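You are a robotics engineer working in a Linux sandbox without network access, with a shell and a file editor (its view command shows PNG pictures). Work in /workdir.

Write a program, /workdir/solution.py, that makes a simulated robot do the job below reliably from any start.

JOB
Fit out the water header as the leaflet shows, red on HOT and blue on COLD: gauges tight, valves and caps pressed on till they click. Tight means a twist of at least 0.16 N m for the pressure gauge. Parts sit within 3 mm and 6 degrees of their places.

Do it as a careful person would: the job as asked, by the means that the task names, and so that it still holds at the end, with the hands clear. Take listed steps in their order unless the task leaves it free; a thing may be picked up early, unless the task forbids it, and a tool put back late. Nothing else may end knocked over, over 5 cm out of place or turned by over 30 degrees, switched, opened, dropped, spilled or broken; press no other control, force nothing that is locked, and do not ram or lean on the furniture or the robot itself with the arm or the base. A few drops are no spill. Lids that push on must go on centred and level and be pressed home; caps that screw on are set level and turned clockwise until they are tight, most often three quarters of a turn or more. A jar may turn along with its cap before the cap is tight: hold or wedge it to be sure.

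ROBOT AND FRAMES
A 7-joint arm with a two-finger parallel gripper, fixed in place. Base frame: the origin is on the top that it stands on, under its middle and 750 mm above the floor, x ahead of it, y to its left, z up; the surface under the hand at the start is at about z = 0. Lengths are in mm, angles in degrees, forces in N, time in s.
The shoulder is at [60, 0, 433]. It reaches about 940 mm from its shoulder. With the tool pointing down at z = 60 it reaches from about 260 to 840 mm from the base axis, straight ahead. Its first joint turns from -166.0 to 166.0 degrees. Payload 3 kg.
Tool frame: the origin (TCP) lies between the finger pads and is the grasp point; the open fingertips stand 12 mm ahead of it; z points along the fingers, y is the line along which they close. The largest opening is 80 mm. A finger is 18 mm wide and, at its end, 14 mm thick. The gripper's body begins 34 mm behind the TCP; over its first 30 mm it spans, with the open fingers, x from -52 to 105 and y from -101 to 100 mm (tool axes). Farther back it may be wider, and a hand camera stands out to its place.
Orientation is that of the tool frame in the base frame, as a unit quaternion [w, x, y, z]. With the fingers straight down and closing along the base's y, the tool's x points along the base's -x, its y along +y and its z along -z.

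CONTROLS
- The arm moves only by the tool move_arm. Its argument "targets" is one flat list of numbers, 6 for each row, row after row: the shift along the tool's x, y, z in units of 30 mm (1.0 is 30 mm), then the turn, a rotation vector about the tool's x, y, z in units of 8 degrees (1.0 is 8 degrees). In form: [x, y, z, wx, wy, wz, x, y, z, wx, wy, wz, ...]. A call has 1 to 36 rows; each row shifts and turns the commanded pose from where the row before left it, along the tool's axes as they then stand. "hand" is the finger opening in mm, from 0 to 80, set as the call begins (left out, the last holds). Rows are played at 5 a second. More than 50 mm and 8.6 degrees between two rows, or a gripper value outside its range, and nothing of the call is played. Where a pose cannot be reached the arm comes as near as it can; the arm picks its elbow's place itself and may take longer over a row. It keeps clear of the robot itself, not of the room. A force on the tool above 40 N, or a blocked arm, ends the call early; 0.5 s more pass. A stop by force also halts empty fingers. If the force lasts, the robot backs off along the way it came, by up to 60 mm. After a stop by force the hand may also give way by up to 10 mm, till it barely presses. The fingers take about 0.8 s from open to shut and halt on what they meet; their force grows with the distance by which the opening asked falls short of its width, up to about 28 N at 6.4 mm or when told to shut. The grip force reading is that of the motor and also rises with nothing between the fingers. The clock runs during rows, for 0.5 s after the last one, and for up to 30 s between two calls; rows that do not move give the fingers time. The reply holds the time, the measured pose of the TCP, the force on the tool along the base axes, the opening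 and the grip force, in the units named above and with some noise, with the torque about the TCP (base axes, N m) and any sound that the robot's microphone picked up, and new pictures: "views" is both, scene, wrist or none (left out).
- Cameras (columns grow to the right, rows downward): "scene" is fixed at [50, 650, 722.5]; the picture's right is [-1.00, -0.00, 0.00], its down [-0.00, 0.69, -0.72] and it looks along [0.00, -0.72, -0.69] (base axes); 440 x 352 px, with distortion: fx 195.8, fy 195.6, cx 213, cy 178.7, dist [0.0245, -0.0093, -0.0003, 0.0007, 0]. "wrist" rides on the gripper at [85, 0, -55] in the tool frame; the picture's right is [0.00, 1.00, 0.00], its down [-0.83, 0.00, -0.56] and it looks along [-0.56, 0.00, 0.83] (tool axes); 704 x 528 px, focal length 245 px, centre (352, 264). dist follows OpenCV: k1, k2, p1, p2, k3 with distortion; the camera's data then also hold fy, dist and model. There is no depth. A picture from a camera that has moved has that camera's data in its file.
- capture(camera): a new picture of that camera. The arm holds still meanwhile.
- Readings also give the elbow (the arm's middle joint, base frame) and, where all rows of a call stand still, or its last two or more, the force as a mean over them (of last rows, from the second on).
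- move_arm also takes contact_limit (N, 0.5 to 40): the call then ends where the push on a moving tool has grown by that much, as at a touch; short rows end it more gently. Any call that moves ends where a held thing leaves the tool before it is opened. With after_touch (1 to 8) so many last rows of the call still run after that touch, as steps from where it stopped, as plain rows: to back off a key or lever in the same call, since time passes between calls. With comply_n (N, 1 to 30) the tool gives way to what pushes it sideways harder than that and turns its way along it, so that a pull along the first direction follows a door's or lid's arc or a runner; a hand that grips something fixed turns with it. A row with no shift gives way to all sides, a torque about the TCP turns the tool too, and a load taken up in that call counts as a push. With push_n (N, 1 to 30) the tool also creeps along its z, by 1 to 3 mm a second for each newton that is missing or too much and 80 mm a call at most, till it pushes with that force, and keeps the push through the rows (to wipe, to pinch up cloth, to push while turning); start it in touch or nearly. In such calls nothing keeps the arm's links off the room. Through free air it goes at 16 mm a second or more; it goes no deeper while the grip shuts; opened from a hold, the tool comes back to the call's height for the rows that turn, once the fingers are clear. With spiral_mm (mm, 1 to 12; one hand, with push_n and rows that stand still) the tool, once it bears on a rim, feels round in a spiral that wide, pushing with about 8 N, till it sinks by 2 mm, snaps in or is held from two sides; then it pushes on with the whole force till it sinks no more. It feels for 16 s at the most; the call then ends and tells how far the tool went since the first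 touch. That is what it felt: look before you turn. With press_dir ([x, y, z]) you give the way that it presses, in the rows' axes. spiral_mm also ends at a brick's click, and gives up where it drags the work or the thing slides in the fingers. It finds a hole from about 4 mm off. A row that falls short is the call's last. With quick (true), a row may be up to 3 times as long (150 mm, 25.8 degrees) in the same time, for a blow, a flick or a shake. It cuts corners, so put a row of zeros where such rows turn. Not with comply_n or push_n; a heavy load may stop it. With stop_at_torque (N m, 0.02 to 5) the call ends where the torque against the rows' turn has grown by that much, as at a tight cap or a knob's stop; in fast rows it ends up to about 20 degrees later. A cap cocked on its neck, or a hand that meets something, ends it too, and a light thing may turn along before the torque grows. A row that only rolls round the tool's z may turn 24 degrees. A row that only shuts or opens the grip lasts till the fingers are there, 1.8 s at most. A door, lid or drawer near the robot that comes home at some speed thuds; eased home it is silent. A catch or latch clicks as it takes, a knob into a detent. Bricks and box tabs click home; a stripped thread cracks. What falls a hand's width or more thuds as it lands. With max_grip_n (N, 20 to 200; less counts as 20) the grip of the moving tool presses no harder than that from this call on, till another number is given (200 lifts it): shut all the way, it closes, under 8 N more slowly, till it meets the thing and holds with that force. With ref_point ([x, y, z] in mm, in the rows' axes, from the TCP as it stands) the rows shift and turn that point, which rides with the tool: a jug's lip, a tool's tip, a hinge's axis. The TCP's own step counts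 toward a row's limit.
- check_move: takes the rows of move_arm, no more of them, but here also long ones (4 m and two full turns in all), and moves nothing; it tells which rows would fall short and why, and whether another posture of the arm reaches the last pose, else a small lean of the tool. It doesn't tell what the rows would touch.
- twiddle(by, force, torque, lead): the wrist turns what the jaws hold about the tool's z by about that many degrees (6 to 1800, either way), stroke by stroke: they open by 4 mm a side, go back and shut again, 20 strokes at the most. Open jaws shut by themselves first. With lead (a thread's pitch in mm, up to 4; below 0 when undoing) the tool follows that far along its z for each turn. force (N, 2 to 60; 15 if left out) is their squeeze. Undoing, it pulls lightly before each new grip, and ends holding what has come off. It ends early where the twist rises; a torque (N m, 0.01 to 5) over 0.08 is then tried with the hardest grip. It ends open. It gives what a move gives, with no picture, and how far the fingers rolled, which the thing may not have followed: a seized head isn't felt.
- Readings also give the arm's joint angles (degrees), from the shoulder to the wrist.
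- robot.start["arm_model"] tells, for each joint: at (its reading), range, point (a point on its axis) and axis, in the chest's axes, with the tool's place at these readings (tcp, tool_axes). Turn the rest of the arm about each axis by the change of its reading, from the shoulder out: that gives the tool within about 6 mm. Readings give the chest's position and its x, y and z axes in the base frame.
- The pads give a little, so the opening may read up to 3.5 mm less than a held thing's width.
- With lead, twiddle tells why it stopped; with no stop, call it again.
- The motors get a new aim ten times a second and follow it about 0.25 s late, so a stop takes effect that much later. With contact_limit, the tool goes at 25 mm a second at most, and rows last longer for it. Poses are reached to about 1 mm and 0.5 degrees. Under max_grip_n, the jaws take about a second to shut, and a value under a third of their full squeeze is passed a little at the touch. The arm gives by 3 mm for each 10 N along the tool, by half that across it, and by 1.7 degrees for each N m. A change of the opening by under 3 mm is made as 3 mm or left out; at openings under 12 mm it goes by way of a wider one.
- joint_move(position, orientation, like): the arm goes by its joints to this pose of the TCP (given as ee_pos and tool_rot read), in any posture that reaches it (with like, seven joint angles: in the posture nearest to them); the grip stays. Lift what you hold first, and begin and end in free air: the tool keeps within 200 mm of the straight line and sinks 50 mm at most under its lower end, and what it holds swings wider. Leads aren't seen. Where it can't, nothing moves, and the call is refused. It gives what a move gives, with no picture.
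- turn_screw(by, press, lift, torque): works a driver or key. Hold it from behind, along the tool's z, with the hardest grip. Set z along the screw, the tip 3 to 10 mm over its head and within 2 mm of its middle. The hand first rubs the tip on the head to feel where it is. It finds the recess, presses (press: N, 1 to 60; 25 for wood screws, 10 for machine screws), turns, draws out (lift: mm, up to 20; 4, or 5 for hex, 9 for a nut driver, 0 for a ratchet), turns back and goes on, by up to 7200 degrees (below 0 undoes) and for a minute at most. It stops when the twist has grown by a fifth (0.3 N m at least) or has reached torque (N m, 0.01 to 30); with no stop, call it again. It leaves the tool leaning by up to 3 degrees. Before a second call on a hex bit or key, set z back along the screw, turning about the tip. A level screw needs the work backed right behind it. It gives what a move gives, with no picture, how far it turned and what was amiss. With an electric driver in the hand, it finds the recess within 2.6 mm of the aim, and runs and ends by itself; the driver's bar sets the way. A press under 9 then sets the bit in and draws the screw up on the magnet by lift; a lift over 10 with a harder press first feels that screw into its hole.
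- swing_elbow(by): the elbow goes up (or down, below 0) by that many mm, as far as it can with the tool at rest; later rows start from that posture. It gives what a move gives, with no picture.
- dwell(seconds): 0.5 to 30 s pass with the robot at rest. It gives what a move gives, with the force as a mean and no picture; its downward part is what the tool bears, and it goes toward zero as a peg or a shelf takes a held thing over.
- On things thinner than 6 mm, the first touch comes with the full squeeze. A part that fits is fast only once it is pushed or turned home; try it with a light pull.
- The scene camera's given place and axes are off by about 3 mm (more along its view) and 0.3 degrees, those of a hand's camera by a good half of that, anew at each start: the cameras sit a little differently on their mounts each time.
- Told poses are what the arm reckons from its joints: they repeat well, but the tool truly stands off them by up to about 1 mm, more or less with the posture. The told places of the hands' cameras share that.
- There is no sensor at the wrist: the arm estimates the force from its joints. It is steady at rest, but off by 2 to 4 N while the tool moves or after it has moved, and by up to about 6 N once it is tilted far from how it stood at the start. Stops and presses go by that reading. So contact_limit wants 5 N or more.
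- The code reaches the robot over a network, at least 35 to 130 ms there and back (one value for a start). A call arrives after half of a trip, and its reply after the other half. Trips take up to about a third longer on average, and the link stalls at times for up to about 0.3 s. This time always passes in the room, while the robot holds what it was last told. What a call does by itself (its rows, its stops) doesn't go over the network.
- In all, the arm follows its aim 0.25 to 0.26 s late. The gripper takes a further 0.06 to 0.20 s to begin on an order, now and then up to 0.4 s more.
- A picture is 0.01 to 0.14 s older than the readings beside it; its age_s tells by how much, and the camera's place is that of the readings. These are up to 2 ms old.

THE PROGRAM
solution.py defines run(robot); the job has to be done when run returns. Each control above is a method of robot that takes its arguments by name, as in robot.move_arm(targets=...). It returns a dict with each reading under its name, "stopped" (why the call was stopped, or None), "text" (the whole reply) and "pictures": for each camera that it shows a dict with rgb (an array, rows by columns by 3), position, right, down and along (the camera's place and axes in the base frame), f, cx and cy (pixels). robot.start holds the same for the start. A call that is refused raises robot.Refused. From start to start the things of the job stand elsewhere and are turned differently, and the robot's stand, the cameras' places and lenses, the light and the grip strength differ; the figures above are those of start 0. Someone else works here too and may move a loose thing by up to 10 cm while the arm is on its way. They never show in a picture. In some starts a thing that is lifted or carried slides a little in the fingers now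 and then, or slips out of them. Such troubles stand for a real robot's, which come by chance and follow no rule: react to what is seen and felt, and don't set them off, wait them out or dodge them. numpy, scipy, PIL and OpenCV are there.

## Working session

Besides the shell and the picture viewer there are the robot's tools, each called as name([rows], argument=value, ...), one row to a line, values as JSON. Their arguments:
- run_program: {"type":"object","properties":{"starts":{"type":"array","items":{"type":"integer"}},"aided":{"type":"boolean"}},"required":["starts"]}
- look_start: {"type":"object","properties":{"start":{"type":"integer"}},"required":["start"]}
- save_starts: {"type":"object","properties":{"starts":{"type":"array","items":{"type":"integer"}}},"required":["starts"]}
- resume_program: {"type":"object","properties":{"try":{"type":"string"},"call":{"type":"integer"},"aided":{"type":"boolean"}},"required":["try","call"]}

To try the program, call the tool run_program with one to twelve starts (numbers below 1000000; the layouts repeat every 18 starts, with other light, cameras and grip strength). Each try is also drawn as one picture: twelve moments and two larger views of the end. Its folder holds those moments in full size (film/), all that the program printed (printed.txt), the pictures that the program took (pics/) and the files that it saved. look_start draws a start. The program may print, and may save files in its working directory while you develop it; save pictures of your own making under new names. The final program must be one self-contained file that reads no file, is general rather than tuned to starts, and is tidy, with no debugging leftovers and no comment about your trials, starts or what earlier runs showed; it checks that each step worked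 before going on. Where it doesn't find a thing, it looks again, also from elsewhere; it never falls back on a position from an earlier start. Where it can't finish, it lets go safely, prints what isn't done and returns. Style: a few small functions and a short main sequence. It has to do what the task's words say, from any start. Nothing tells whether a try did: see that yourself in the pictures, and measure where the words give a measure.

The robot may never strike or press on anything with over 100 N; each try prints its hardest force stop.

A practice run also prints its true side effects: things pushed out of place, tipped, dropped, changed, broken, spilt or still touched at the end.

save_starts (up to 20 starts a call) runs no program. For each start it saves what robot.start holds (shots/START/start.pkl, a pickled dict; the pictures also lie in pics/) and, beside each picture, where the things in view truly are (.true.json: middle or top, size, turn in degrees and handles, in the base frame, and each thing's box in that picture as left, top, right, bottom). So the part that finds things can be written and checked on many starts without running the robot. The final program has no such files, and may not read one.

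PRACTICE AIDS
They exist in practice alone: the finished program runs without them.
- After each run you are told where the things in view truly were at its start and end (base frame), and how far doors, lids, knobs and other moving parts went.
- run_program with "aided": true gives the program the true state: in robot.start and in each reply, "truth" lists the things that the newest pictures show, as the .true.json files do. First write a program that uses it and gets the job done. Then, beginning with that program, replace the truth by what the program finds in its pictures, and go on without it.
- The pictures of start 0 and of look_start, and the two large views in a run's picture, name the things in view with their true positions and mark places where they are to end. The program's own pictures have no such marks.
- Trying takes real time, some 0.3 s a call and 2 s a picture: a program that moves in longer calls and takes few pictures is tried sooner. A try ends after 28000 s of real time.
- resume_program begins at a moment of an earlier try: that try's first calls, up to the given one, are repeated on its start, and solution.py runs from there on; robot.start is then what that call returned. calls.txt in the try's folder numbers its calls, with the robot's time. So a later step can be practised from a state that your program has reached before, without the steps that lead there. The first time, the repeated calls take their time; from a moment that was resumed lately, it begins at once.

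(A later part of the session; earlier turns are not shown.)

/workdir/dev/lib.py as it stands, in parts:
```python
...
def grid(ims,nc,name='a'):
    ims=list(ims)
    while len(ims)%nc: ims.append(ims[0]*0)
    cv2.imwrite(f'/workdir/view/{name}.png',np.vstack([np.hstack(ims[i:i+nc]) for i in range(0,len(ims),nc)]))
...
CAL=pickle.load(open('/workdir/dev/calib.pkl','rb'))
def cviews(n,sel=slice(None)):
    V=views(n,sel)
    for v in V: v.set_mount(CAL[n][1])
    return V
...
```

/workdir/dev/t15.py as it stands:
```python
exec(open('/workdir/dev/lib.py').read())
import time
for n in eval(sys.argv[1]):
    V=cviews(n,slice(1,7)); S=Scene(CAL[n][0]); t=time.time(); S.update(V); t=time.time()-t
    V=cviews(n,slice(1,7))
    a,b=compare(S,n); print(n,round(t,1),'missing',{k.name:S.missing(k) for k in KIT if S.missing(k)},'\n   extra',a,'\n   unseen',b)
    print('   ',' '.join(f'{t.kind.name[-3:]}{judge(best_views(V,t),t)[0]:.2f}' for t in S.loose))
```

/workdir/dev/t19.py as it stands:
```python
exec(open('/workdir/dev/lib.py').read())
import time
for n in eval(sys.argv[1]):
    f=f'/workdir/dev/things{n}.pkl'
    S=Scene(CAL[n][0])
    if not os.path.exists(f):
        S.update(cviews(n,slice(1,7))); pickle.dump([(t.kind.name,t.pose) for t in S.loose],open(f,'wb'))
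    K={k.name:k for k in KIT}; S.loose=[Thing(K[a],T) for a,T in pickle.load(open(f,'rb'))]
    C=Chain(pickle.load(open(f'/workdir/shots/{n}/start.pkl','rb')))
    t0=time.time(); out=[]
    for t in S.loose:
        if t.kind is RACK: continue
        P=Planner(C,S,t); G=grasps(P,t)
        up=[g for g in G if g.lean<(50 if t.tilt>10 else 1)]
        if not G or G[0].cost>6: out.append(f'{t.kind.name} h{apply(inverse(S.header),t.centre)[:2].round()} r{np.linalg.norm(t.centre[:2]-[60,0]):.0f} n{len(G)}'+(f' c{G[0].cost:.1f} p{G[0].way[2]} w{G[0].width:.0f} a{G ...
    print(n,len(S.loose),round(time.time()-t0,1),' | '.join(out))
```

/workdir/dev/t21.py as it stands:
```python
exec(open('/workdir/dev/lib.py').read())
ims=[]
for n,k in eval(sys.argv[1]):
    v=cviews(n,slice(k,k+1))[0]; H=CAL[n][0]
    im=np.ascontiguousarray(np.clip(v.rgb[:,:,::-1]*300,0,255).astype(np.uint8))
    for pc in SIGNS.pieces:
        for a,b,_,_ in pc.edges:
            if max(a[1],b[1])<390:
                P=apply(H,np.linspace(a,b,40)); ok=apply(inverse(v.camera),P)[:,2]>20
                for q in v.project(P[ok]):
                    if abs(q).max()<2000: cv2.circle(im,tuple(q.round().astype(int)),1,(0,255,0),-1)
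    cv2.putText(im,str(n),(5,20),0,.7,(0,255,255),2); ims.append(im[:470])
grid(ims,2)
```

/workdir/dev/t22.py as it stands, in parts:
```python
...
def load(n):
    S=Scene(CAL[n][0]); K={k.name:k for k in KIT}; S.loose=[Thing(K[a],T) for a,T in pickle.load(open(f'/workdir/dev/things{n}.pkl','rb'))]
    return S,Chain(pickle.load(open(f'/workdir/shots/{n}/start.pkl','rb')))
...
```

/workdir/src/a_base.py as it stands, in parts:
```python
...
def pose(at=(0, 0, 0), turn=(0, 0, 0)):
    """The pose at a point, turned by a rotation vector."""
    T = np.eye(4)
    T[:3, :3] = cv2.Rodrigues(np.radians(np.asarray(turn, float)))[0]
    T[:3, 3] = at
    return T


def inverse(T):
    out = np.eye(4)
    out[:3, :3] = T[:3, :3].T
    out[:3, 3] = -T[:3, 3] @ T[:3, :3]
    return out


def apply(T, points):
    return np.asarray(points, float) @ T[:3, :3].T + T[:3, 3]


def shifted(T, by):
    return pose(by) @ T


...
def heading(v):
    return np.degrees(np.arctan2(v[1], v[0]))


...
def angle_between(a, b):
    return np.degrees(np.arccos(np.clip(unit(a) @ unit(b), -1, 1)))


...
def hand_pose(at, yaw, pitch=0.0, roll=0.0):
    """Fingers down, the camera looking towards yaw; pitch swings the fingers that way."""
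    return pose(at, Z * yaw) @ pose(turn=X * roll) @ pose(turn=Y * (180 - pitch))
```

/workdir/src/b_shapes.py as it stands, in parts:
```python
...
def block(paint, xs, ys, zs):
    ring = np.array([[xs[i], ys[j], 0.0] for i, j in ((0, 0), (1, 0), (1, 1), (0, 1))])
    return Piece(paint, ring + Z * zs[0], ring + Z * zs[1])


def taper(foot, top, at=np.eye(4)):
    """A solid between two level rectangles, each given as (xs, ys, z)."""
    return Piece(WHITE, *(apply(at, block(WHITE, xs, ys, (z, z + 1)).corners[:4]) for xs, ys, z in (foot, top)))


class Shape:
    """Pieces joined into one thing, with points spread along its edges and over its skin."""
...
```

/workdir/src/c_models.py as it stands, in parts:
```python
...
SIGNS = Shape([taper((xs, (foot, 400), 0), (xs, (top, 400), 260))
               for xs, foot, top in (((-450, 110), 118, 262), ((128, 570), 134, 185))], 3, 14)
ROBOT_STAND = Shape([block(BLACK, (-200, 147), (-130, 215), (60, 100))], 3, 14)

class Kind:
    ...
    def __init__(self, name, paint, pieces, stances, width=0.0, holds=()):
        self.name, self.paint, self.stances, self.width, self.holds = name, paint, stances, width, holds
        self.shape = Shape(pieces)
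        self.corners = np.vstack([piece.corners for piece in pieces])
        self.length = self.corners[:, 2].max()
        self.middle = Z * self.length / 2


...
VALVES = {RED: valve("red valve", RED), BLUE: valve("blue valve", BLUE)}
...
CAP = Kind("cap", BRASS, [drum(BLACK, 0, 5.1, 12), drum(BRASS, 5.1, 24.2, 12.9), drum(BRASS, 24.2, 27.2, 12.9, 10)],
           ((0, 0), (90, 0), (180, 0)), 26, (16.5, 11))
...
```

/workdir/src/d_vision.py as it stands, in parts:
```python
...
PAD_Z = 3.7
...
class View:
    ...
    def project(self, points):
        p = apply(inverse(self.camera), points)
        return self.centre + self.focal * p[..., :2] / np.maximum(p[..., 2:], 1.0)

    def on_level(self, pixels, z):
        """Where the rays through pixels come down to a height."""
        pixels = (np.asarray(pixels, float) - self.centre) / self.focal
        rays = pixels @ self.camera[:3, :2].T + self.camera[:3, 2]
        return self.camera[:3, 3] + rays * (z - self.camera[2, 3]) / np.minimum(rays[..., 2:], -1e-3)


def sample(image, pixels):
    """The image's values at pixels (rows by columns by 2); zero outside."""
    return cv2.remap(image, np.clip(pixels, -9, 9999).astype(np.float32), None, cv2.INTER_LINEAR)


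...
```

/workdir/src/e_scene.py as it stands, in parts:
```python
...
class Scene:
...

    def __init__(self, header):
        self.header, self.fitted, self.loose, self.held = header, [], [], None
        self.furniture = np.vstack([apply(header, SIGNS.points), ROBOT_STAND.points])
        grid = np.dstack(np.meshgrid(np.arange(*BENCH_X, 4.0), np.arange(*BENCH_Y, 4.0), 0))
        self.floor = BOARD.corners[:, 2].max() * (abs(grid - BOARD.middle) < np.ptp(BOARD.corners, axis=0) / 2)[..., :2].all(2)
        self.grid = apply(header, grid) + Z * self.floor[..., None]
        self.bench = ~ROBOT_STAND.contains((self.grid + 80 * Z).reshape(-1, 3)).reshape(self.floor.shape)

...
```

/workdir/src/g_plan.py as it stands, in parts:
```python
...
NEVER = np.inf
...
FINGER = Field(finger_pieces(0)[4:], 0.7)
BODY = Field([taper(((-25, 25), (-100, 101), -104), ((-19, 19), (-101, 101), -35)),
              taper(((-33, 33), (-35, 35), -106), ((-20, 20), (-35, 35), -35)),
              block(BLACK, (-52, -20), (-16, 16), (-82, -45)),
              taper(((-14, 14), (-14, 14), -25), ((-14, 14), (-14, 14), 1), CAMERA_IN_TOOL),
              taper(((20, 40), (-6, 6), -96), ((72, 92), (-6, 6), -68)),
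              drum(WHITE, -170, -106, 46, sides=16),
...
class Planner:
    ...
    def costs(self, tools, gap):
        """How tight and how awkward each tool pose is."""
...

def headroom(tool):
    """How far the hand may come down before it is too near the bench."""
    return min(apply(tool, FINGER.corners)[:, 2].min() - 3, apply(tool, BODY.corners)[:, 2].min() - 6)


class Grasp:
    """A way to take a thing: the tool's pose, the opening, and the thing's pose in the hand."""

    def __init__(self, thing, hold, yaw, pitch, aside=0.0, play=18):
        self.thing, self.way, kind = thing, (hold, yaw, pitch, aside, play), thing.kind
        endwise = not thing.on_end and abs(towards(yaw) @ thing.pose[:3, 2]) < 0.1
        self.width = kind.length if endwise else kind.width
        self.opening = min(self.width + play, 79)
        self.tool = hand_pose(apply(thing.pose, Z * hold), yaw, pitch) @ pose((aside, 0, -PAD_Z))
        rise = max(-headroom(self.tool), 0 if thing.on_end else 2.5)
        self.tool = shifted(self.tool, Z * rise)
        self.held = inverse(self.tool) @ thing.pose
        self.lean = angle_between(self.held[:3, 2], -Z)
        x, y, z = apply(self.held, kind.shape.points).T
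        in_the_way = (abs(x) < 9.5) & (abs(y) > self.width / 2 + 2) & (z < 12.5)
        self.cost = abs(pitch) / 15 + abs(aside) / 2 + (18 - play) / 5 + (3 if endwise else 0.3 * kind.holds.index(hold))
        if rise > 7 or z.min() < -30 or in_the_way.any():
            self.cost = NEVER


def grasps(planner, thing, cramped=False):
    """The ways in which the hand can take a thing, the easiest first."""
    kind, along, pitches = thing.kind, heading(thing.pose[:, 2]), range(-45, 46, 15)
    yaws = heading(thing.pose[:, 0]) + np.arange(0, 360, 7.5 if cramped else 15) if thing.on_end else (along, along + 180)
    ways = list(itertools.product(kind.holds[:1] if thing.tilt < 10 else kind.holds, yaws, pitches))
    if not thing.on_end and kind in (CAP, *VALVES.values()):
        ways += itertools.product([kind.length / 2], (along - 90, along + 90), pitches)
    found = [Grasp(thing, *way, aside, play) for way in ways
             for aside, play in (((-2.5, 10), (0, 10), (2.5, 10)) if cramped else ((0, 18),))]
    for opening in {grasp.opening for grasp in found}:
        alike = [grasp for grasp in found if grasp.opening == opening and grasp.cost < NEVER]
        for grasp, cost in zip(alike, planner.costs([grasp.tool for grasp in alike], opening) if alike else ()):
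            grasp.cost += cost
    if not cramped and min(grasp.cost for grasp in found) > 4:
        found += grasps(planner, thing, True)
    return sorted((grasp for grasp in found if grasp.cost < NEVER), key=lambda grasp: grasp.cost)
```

View /workdir/view/a.png

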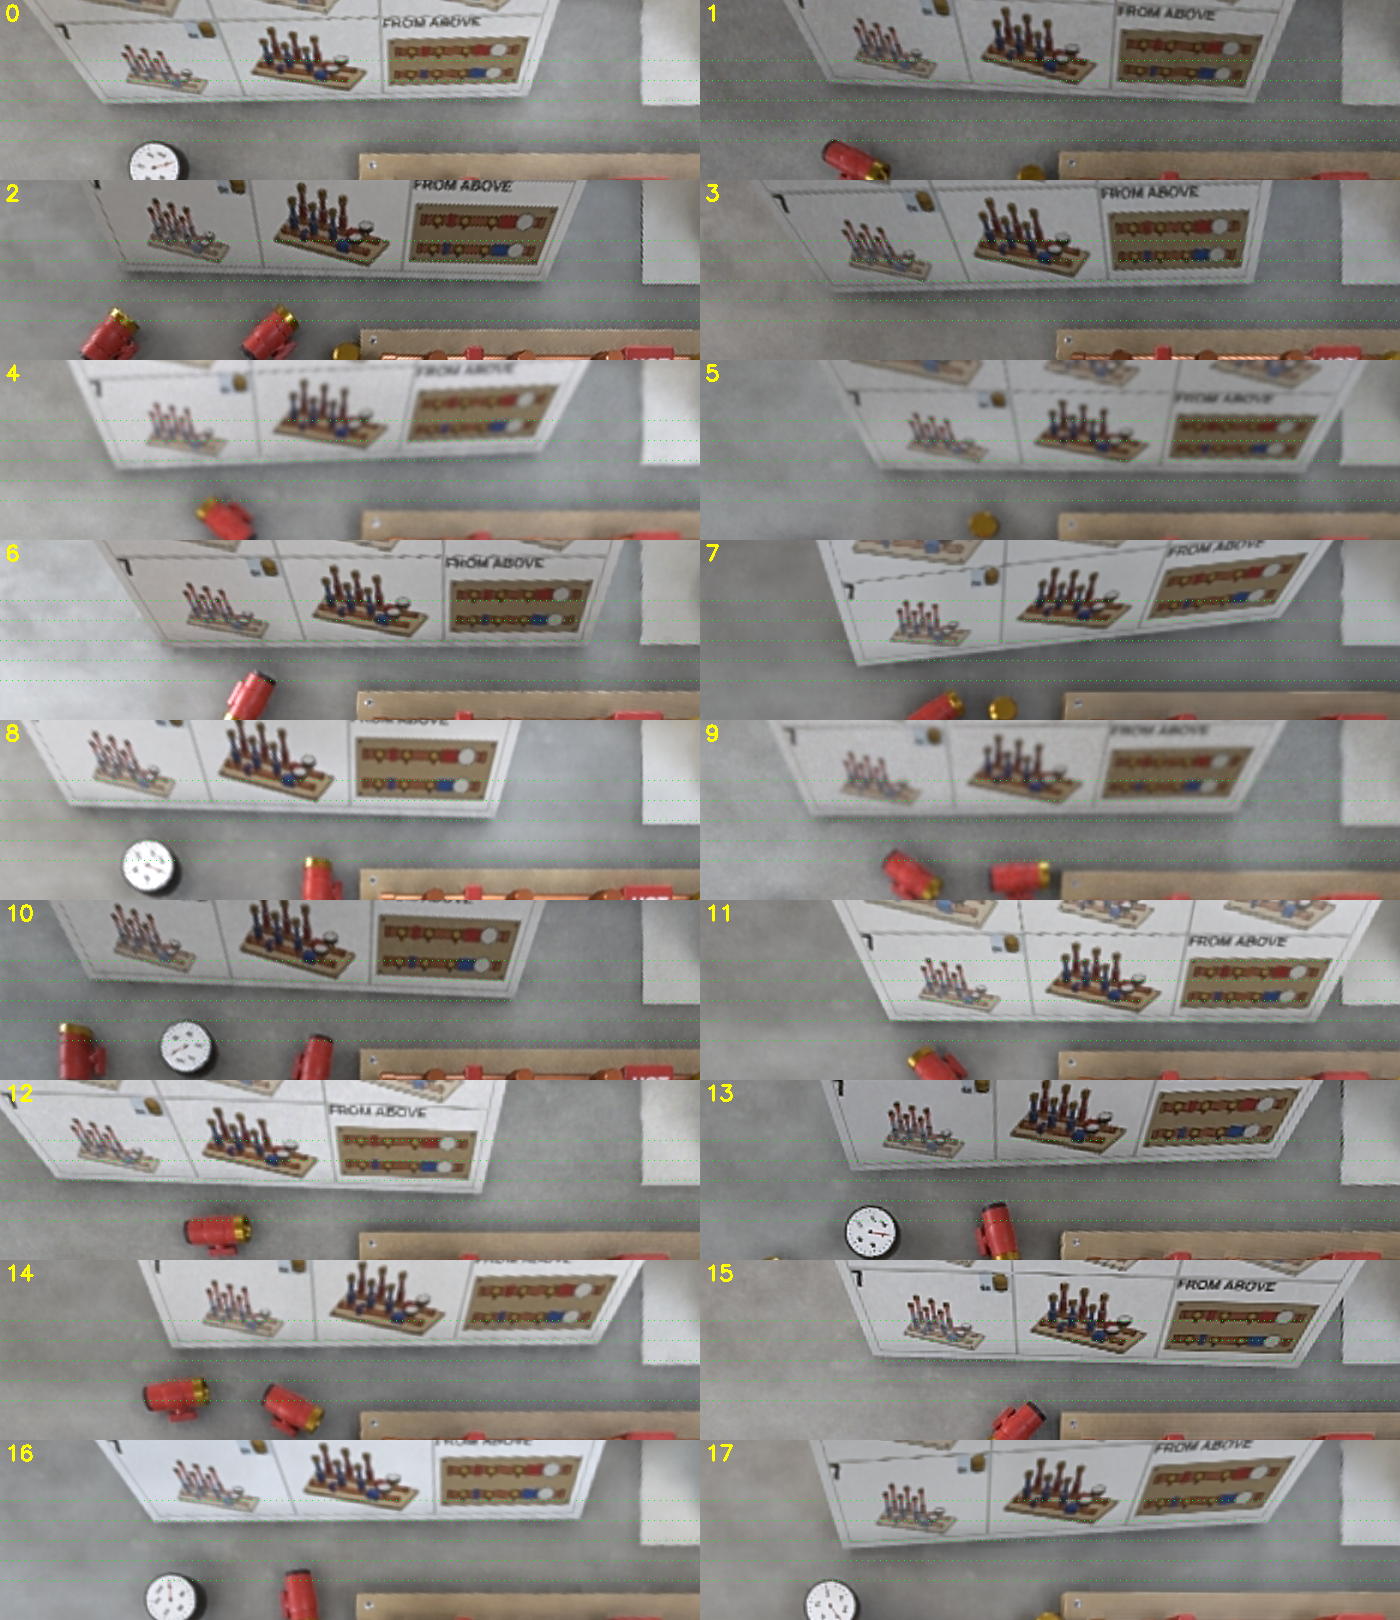

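```bash
cd /workdir; cat > dev/t24.py <<'E'
exec(open('/workdir/dev/lib.py').read())
from scipy.optimize import minimize
def foot(V,H):
    xs,ys=np.arange(-300,-30,6.),np.arange(80,200,1.)
    best=[]
    for turn in np.arange(-9,9.1,.5):
        T=H@pose((-165,0,0))@pose((0,140,0),Z*turn)
        g=apply(T,np.dstack(np.meshgrid(np.arange(-130,131,6.),np.arange(-45,45.),0)))
        s=0
        for v in V:
            px=v.project(g); l=np.log(sample(v.rgb,px).mean(2)+.02); ok=sample(v.clear,px).min()>.9
            if ok:
                step=cv2.filter2D(l,-1,np.r_[[-1]*5,0,[1]*5][:,None]/5.); s=s+np.percentile(step,30,axis=1)
        best.append((s.max(),turn,95+s.argmax()))
    return max(best)
for n in range(18):
    V=cviews(n,slice(1,10)); H=CAL[n][0]; sc,turn,y=foot(V,H)
    def ncc(p):
        T=H@pose((-165,p[0],0),Z*p[1])@pose(turn=-X*p[2])
        g=apply(T,np.dstack(np.meshgrid(np.arange(-130,131,2.),0,np.arange(10,150,2.))).reshape(-1,3)) if 0 else apply(T,np.stack(np.meshgrid(np.arange(-130,131,2.),[0],np.arange(10,150,2.)),-1)[0])
        L=[];M=[]
        for v in V:
            px=v.project(g); a=sample(v.rgb,px).mean(2); a=cv2.GaussianBlur(a,(0,0),1)-cv2.GaussianBlur(a,(0,0),6); m=cv2.erode(sample(v.clear,px),np.ones((9,9)))>.9; L.append(a);M.append(m)
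        s=0
        for i in range(len(V)):
            for j in range(i):
                m=M[i]&M[j]
                if m.mean()>.4: s+=np.corrcoef(L[i][m],L[j][m])[0,1]
        return -s
    l0=min(range(15,50,3),key=lambda l:ncc([y,turn,l]))
    r=minimize(ncc,[y,turn,l0],method='Nelder-Mead',options=dict(initial_simplex=np.array([y,turn,l0])+np.r_[np.zeros((1,3)),np.diag([3,1,2])],maxfev=80))
    print(n,round(sc,2),y,turn,r.x,round(r.fun,1),flush=True)
E
OMP_NUM_THREADS=1 python3 dev/t24.py; python3 dev/t21.py '[(16,7),(16,8),(16,2),(16,3)]'
```

```text
0 1.14 142 1.0 [136.5    0.94  30.18] -5.7
1 1.11 149 -2.5 [142.78  -2.84  30.18] -4.9
2 0.75 145 -1.5 [137.15  -1.86  30.59] -5.8
3 1.09 132 1.0 [126.38   1.2   29.92] -4.9
4 0.91 141 2.5 [135.13   2.51  29.98] -5.9
5 0.92 131 -0.5 [126.37  -0.54  30.03] -5.9
6 0.92 134 0.0 [128.9    0.17  29.83] -4.9
7 1.45 135 6.5 [129.27   6.45  30.03] -5.9
8 1.0 147 -2.0 [141.36  -1.6   30.05] -5.9
9 0.95 147 0.5 [142.17   0.34  29.9 ] -5.9
10 0.84 151 -2.5 [144.53  -2.84  30.  ] -5.9
11 1.44 120 -0.5 [114.17  -0.25  30.12] -5.9
12 1.46 133 -2.0 [126.56  -2.2   30.06] -5.9
13 1.34 156 1.5 [149.66   1.87  29.86] -5.9
14 1.48 154 0.5 [148.93   0.4   29.81] -5.9
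15 1.3 141 -1.5 [135.62  -1.81  29.67] -5.8
16 1.52 160 0.5 [155.95   0.48  29.83] -6.7
17 1.26 144 3.5 [139.11   3.56  30.07] -5.9
```

View /workdir/view/a.png

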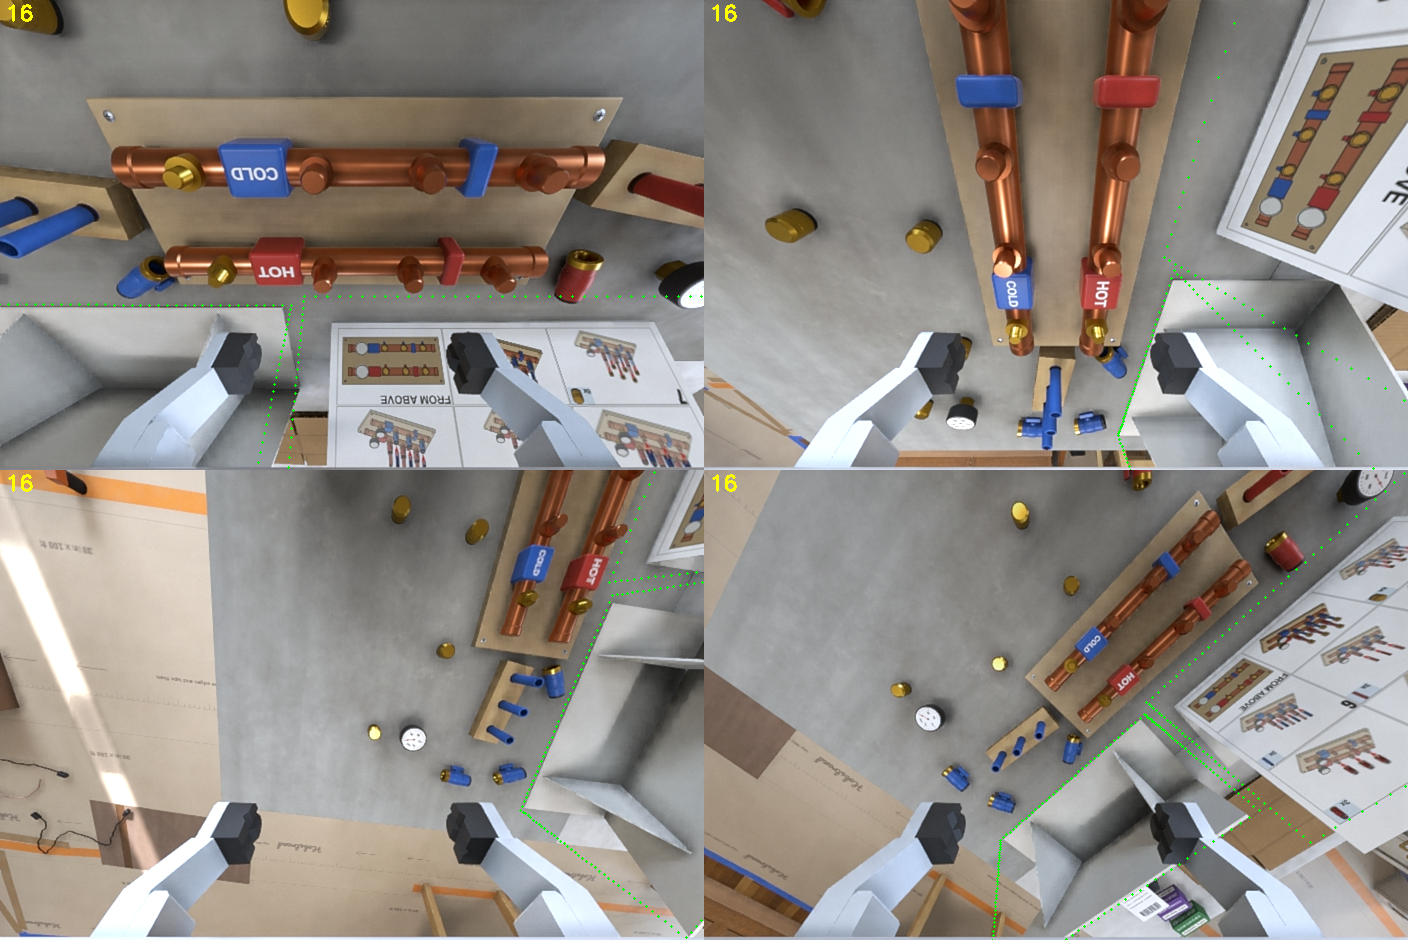

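```bash
cd /workdir; cat > dev/t25.py <<'E'
exec(open('/workdir/dev/lib.py').read())
V=cviews(16); H=CAL[16][0]; Hi=inverse(H)
for k,p in ((2,(597,186)),(2,(540,307)),(3,(410,283)),(3,(326,353)),(7,(219,315)),(7,(24,313)),(7,(103,387)),(3,(378,392)),(2,(600,315)),(7,(298,388)),(8,(630,285))):
    print(k,p,apply(Hi,V[k].on_level(p,3)))
def onx(v,p,x):
    c=apply(Hi,v.camera[:3,3]); d=apply(Hi,v.on_level(p,0))-c; return c+d*(x-c[0])/d[0]
print(onx(V[2],(690,383),500),onx(V[3],(349,453),500))
ims=[]
for n,k in ((16,2),(16,3),(2,3),(13,2)):
    v=cviews(n,slice(k,k+1))[0]; H=CAL[n][0]
    im=np.ascontiguousarray(np.clip(v.rgb[:,:,::-1]*300,0,255).astype(np.uint8))
    P=[taper(((x-6,x+6),(136,250),0),((x-6,x+6),(190,200),190)) for x in (205,500)]+[taper(((138,565),(240,260),0),((138,565),(180,200),260))]
    for pc in P:
        for a,b,_,_ in pc.edges:
                Q=apply(H,np.linspace(a,b,40)); ok=apply(inverse(v.camera),Q)[:,2]>20
                for q in v.project(Q[ok]):
                    if abs(q).max()<2000: cv2.circle(im,tuple(q.round().astype(int)),1,(0,255,0),-1)
    ims.append(im[:470])
grid(ims,2)
E
python3 dev/t25.py
```

```text
2 (597, 186) [226.33 150.93   3.  ]
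2 (540, 307) [481.04 143.65   3.  ]
3 (410, 283) [225.63 154.42   3.  ]
3 (326, 353) [481.18 150.43   3.  ]
7 (219, 315) [223.56 149.52   3.  ]
7 (24, 313) [476.77 146.62   3.  ]
7 (103, 387) [478.27 326.47   3.  ]
3 (378, 392) [476.47 322.99   3.  ]
2 (600, 315) [482.83 282.59   3.  ]
7 (298, 388) [143.07 327.39   3.  ]
8 (630, 285) [147.2  326.72   3.  ]
[500.   261.14 178.45] [500.   247.37 170.87]
```

View /workdir/view/a.png

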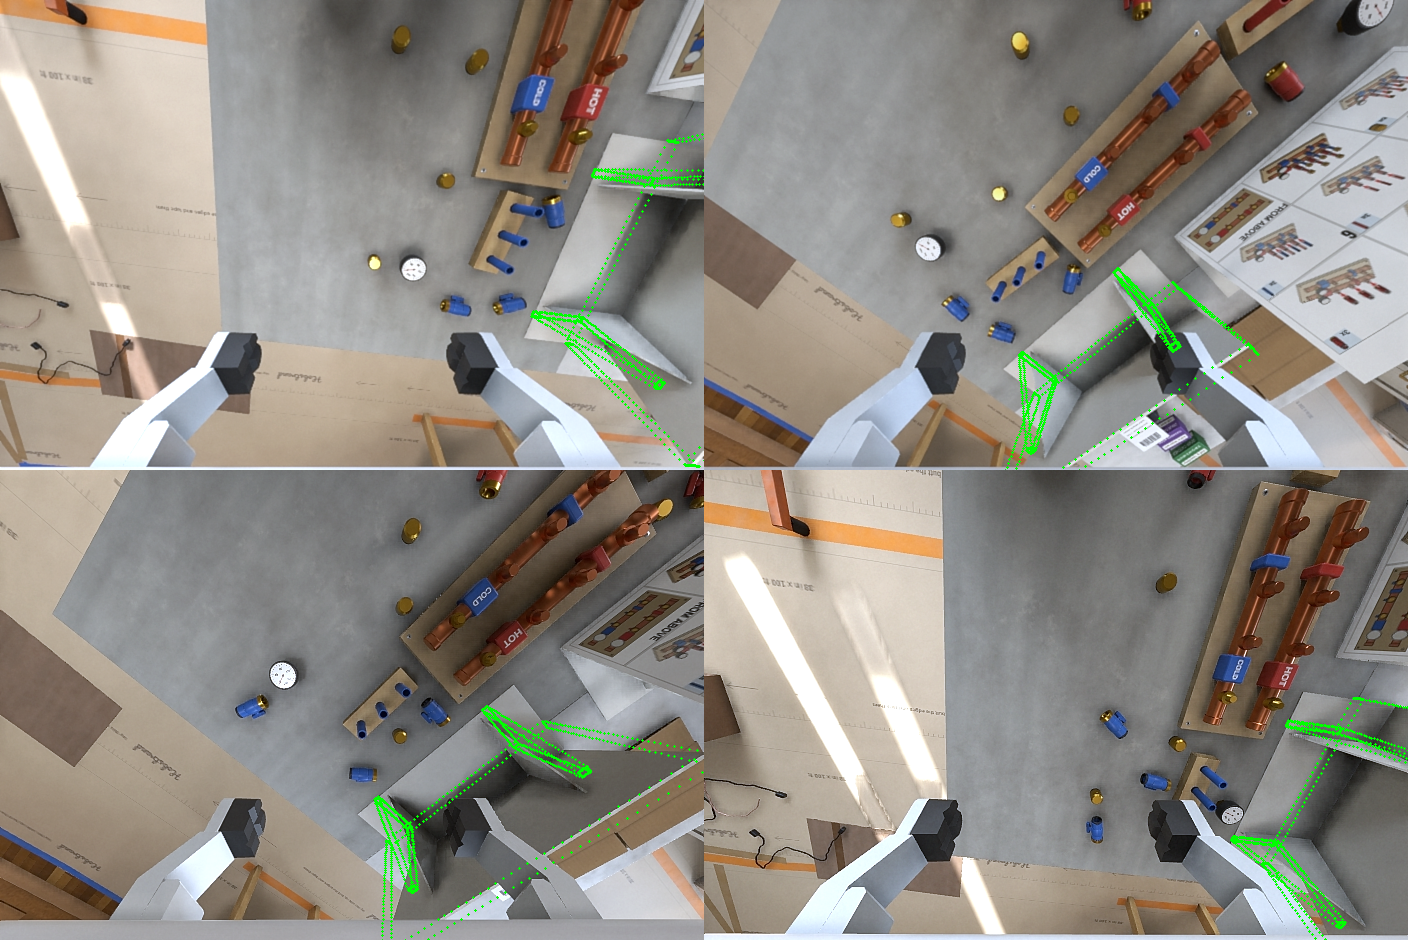

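```bash
cd /workdir; python3 - <<'E'
s=open('src/c_models.py').read()
a=s.index('SIGNS = '); b=s.index('ROBOT_STAND =')
s=s[:a]+'''LEAFLET_X = -165
LEAFLET = Shape([taper(((-290, 280), (0, 30), 0), ((-290, 280), (150, 180), 260))], 3, 10)
BACK_SIGN = Shape([block(WHITE, (138, 568), (134, 200), (0, 5)), taper(((136, 568), (314, 330), 0), ((136, 568), (176, 196), 260))]
                  + [taper(((x - 7, x + 7), (138, 320), 0), ((x - 7, x + 7), (212, 226), 185)) for x in (225, 479)], 3, 12)
'''+s[b:]
open('src/c_models.py','w').write(s)
s=open('src/d_vision.py').read()
s+='''

def find_leaflet(views, header):
    """The pose of the leaflet's foot, from the step in brightness along its lower edge."""
    strip = np.dstack(np.meshgrid(np.arange(-130, 131, 6.0), np.arange(-45, 45.0), 0))
    best, found = 0.3, header @ pose((LEAFLET_X, 105, 0))
    for turn in np.arange(-9, 9.1, 0.5):
        T, steps = header @ pose((LEAFLET_X, 140, 0), Z * turn), np.zeros(len(strip))
        for view in views:
            pixels = view.project(apply(T, strip))
            if sample(view.clear, pixels).min() > 0.9:
                light = np.log(sample(view.rgb, pixels).mean(2) + 0.02)
                steps += np.percentile(cv2.filter2D(light, -1, np.sign(np.arange(-5, 6))[:, None] / 5), 30, axis=1)
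        if steps.max() > best:
            best, found = steps.max(), T @ pose(Y * (strip[steps.argmax(), 0, 1] - 7.5))
    return found
'''
open('src/d_vision.py','w').write(s)
s=open('src/e_scene.py').read()
s=s.replace("def __init__(self, header):","def __init__(self, header, leaflet):").replace("np.vstack([apply(header, SIGNS.points), ROBOT_STAND.points])","np.vstack([apply(leaflet, LEAFLET.points), apply(header, BACK_SIGN.points), ROBOT_STAND.points])")
open('src/e_scene.py','w').write(s)
s=open('dev/lib.py').read()
s+='''
def leaflet(n):
    f=f'/workdir/dev/leaf{n}.pkl'
    if not os.path.exists(f): pickle.dump(find_leaflet(cviews(n,slice(1,10)),CAL[n][0]),open(f,'wb'))
    return pickle.load(open(f,'rb'))
'''
open('dev/lib.py','w').write(s)
E
sed -i 's/Scene(CAL\[n\]\[0\])/Scene(CAL[n][0],leaflet(n))/' dev/t19.py dev/t22.py dev/t15.py
OMP_NUM_THREADS=1 python3 dev/t19.py 'range(0,9)' > /tmp/a.txt 2>&1 & OMP_NUM_THREADS=1 python3 dev/t19.py 'range(9,18)' > /tmp/b.txt 2>&1; wait; cat /tmp/a.txt /tmp/b.txt
```

```text
0 22 1.9 
1 22 2.0 
2 22 2.3 red valve h[-228.   80.] r548 n10 c6.7 p-15 w25 a0 | blue valve h[280.  66.] r521 n37 c7.6 p0 w25 a0 | cap h[-153.   58.] r495 n6 c11.3 p0 w26 a-2.5
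3 20 1.5 
4 19 2.3 red valve h[-271.   72.] r471 n16 c7.7 p-15 w25 a0
5 19 3.0 red valve h[-296. -101.] r283 n8 c6.4 p-30 w57 a0 | cap h[ 47. -97.] r323 n5 c8.9 p0 w26 a2.5
6 20 1.8 cap h[193. -98.] r425 n13 c7.8 p15 w26 a2.5
7 19 1.9 red valve h[-266.   62.] r442 n4 c9.3 p-15 w57 a0
8 20 2.6 cap h[ -52. -106.] r312 n0 NONE | cap h[ 174. -233.] r165 n103 c6.8 p-30 w26 a0
9 19 1.4 red valve h[-183.   80.] r461 n0 NONE
10 22 1.6 
11 19 1.7 cap h[ 179. -100.] r451 n12 c9.5 p0 w26 a2.5
12 22 2.1 cap h[ -32. -250.] r146 n57 c7.9 p-30 w26 a0
13 19 1.4 
14 19 1.4 red valve h[-206.   89.] r486 n10 c8.2 p0 w57 a0 | red valve h[-318.  102.] r511 n16 c6.6 p-15 w57 a0
15 22 1.7 red valve h[ -82. -113.] r275 n8 c12.1 p0 w57 a2.5
16 19 1.3 red valve h[-104. -171.] r176 n10 c6.8 p-30 w25 a0 | blue valve h[281.  80.] r578 n23 c11.2 p-15 w25 a0
17 20 2.2 
```

```bash
cd /workdir; python3 - <<'E'
s=open('src/g_plan.py').read()
a=s.index('class Grasp:')
s=s[:a]+'''class Grasp:
    """A way to take a thing: the tool's pose, the opening, and the thing's pose in the hand."""

    def __init__(self, thing, hold, yaw, pitch, roll=0, aside=0, play=18):
        self.thing, self.way, kind = thing, (hold, yaw, pitch, roll, aside, play), thing.kind
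        endwise = hold not in kind.holds
        self.width = kind.length if endwise else kind.width
        self.opening = min(self.width + play, 79)
        self.tool = hand_pose(apply(thing.pose, Z * hold), yaw, pitch, roll) @ pose((aside, 0, -PAD_Z))
        rise = max(-headroom(self.tool, self.opening), 0 if thing.on_end else 2.5)
        self.tool = shifted(self.tool, Z * rise)
        self.held = inverse(self.tool) @ thing.pose
        self.lean = angle_between(self.held[:3, 2], -Z)
        x, y, z = apply(self.held, kind.shape.points).T
        in_the_way = (abs(x) < 9.5) & (abs(y) > self.width / 2 + 2) & (z < 12.5)
        self.cost = abs(pitch) / 15 + abs(roll) / 6 + abs(aside) / 2 + (18 - play) / 5
        self.cost += 3 if endwise else 0.3 * kind.holds.index(hold)
        if rise > 7 or z.min() < -30 or in_the_way.any():
            self.cost = NEVER


def grasps(planner, thing, cramped=False):
    """The ways in which the hand can take a thing, the easiest first."""
    kind, along, pitches = thing.kind, heading(thing.pose[:, 2]), range(-45, 46, 15)
    asides, plays = ((-2.5, 0, 2.5), [10]) if cramped else ([0], [18])
    if thing.on_end:
        yaws = heading(thing.pose[:, 0]) + np.arange(0, 360, 7.5 if cramped else 15)
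        ways = itertools.product(kind.holds[:1] if thing.tilt < 90 else kind.holds, yaws, pitches, [0], asides, plays)
    else:
        rolls = (-16, -8, 0, 8, 16) if cramped else [0]
        ways = list(itertools.product(kind.holds, (along, along + 180), pitches, rolls, asides, plays))
        if kind in (CAP, *VALVES.values()):
            ways += itertools.product([kind.length / 2], (along - 90, along + 90), pitches, [0], asides, plays)
    found = [Grasp(thing, *way) for way in ways]
    for opening in {grasp.opening for grasp in found}:
        alike = [grasp for grasp in found if grasp.opening == opening and grasp.cost < NEVER]
        for grasp, cost in zip(alike, planner.costs([grasp.tool for grasp in alike], opening) if alike else ()):
            grasp.cost += cost
    if not cramped and min(grasp.cost for grasp in found) > 4:
        found += grasps(planner, thing, True)
    return sorted((grasp for grasp in found if grasp.cost < NEVER), key=lambda grasp: grasp.cost)
'''
a=s.index('def headroom'); b=s.index('class Grasp:')
s=s[:a]+'''def headroom(tool, gap):
    """How far the hand may come down before it is too near the bench."""
    finger = FINGER.corners + Y * gap / 2
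    return min(apply(tool, np.r_[finger, finger * [1, -1, 1]])[:, 2].min() - 3, apply(tool, BODY.corners)[:, 2].min() - 6)


'''+s[b:]
open('src/g_plan.py','w').write(s)
s=open('/workdir/dev/t19.py').read()
s=s.replace("a{G[0].way[3]}","{G[0].way[3:]}")
open('/workdir/dev/t19.py','w').write(s)
E
OMP_NUM_THREADS=1 python3 dev/t19.py 'range(0,9)' > /tmp/a.txt 2>&1 & OMP_NUM_THREADS=1 python3 dev/t19.py 'range(9,18)' > /tmp/b.txt 2>&1; wait; cat /tmp/a.txt /tmp/b.txt
```

```text
0 22 2.1 
1 22 2.2 
2 22 3.0 red valve h[-228.   80.] r548 n22 c6.7 p-15 w25 (0, 0, 18) | blue valve h[280.  66.] r521 n58 c6.0 p-15 w25 (8, 0, 10) | cap h[-153.   58.] r495 n6 c11.3 p0 w26 (0, -2.5, 10)
3 20 1.5 
4 19 2.7 red valve h[-271.   72.] r471 n56 c7.2 p-15 w25 (-8, 0, 10)
5 19 3.6 red valve h[-296. -101.] r283 n36 c6.4 p-30 w57 (0, 0, 18) | cap h[ 47. -97.] r323 n5 c8.9 p0 w26 (0, 2.5, 10)
6 20 2.1 cap h[193. -98.] r425 n13 c7.8 p15 w26 (0, 2.5, 10)
7 19 2.7 red valve h[-266.   62.] r442 n4 c9.3 p-15 w57 (0, 0, 10)
8 20 3.1 cap h[ -52. -106.] r312 n0 NONE | cap h[ 174. -233.] r165 n103 c6.8 p-30 w26 (0, 0, 18)
9 19 2.2 red valve h[-183.   80.] r461 n4 c9.3 p0 w25 (-8, 0, 10)
10 22 2.0 
11 19 2.1 cap h[ 179. -100.] r451 n12 c9.5 p0 w26 (0, 2.5, 10)
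12 22 2.6 cap h[ -32. -250.] r146 n57 c7.9 p-30 w26 (0, 0, 18)
13 19 1.5 
14 19 1.9 red valve h[-206.   89.] r486 n10 c8.2 p0 w57 (0, 0, 18) | red valve h[-318.  102.] r511 n24 c6.6 p-15 w57 (0, 0, 18)
15 22 2.3 red valve h[ -82. -113.] r275 n8 c12.1 p0 w57 (0, 2.5, 10)
16 19 1.8 red valve h[-104. -171.] r176 n32 c6.8 p-30 w25 (0, 0, 18) | blue valve h[281.  80.] r578 n80 c8.9 p0 w25 (8, 0, 10)
17 20 2.6 
```

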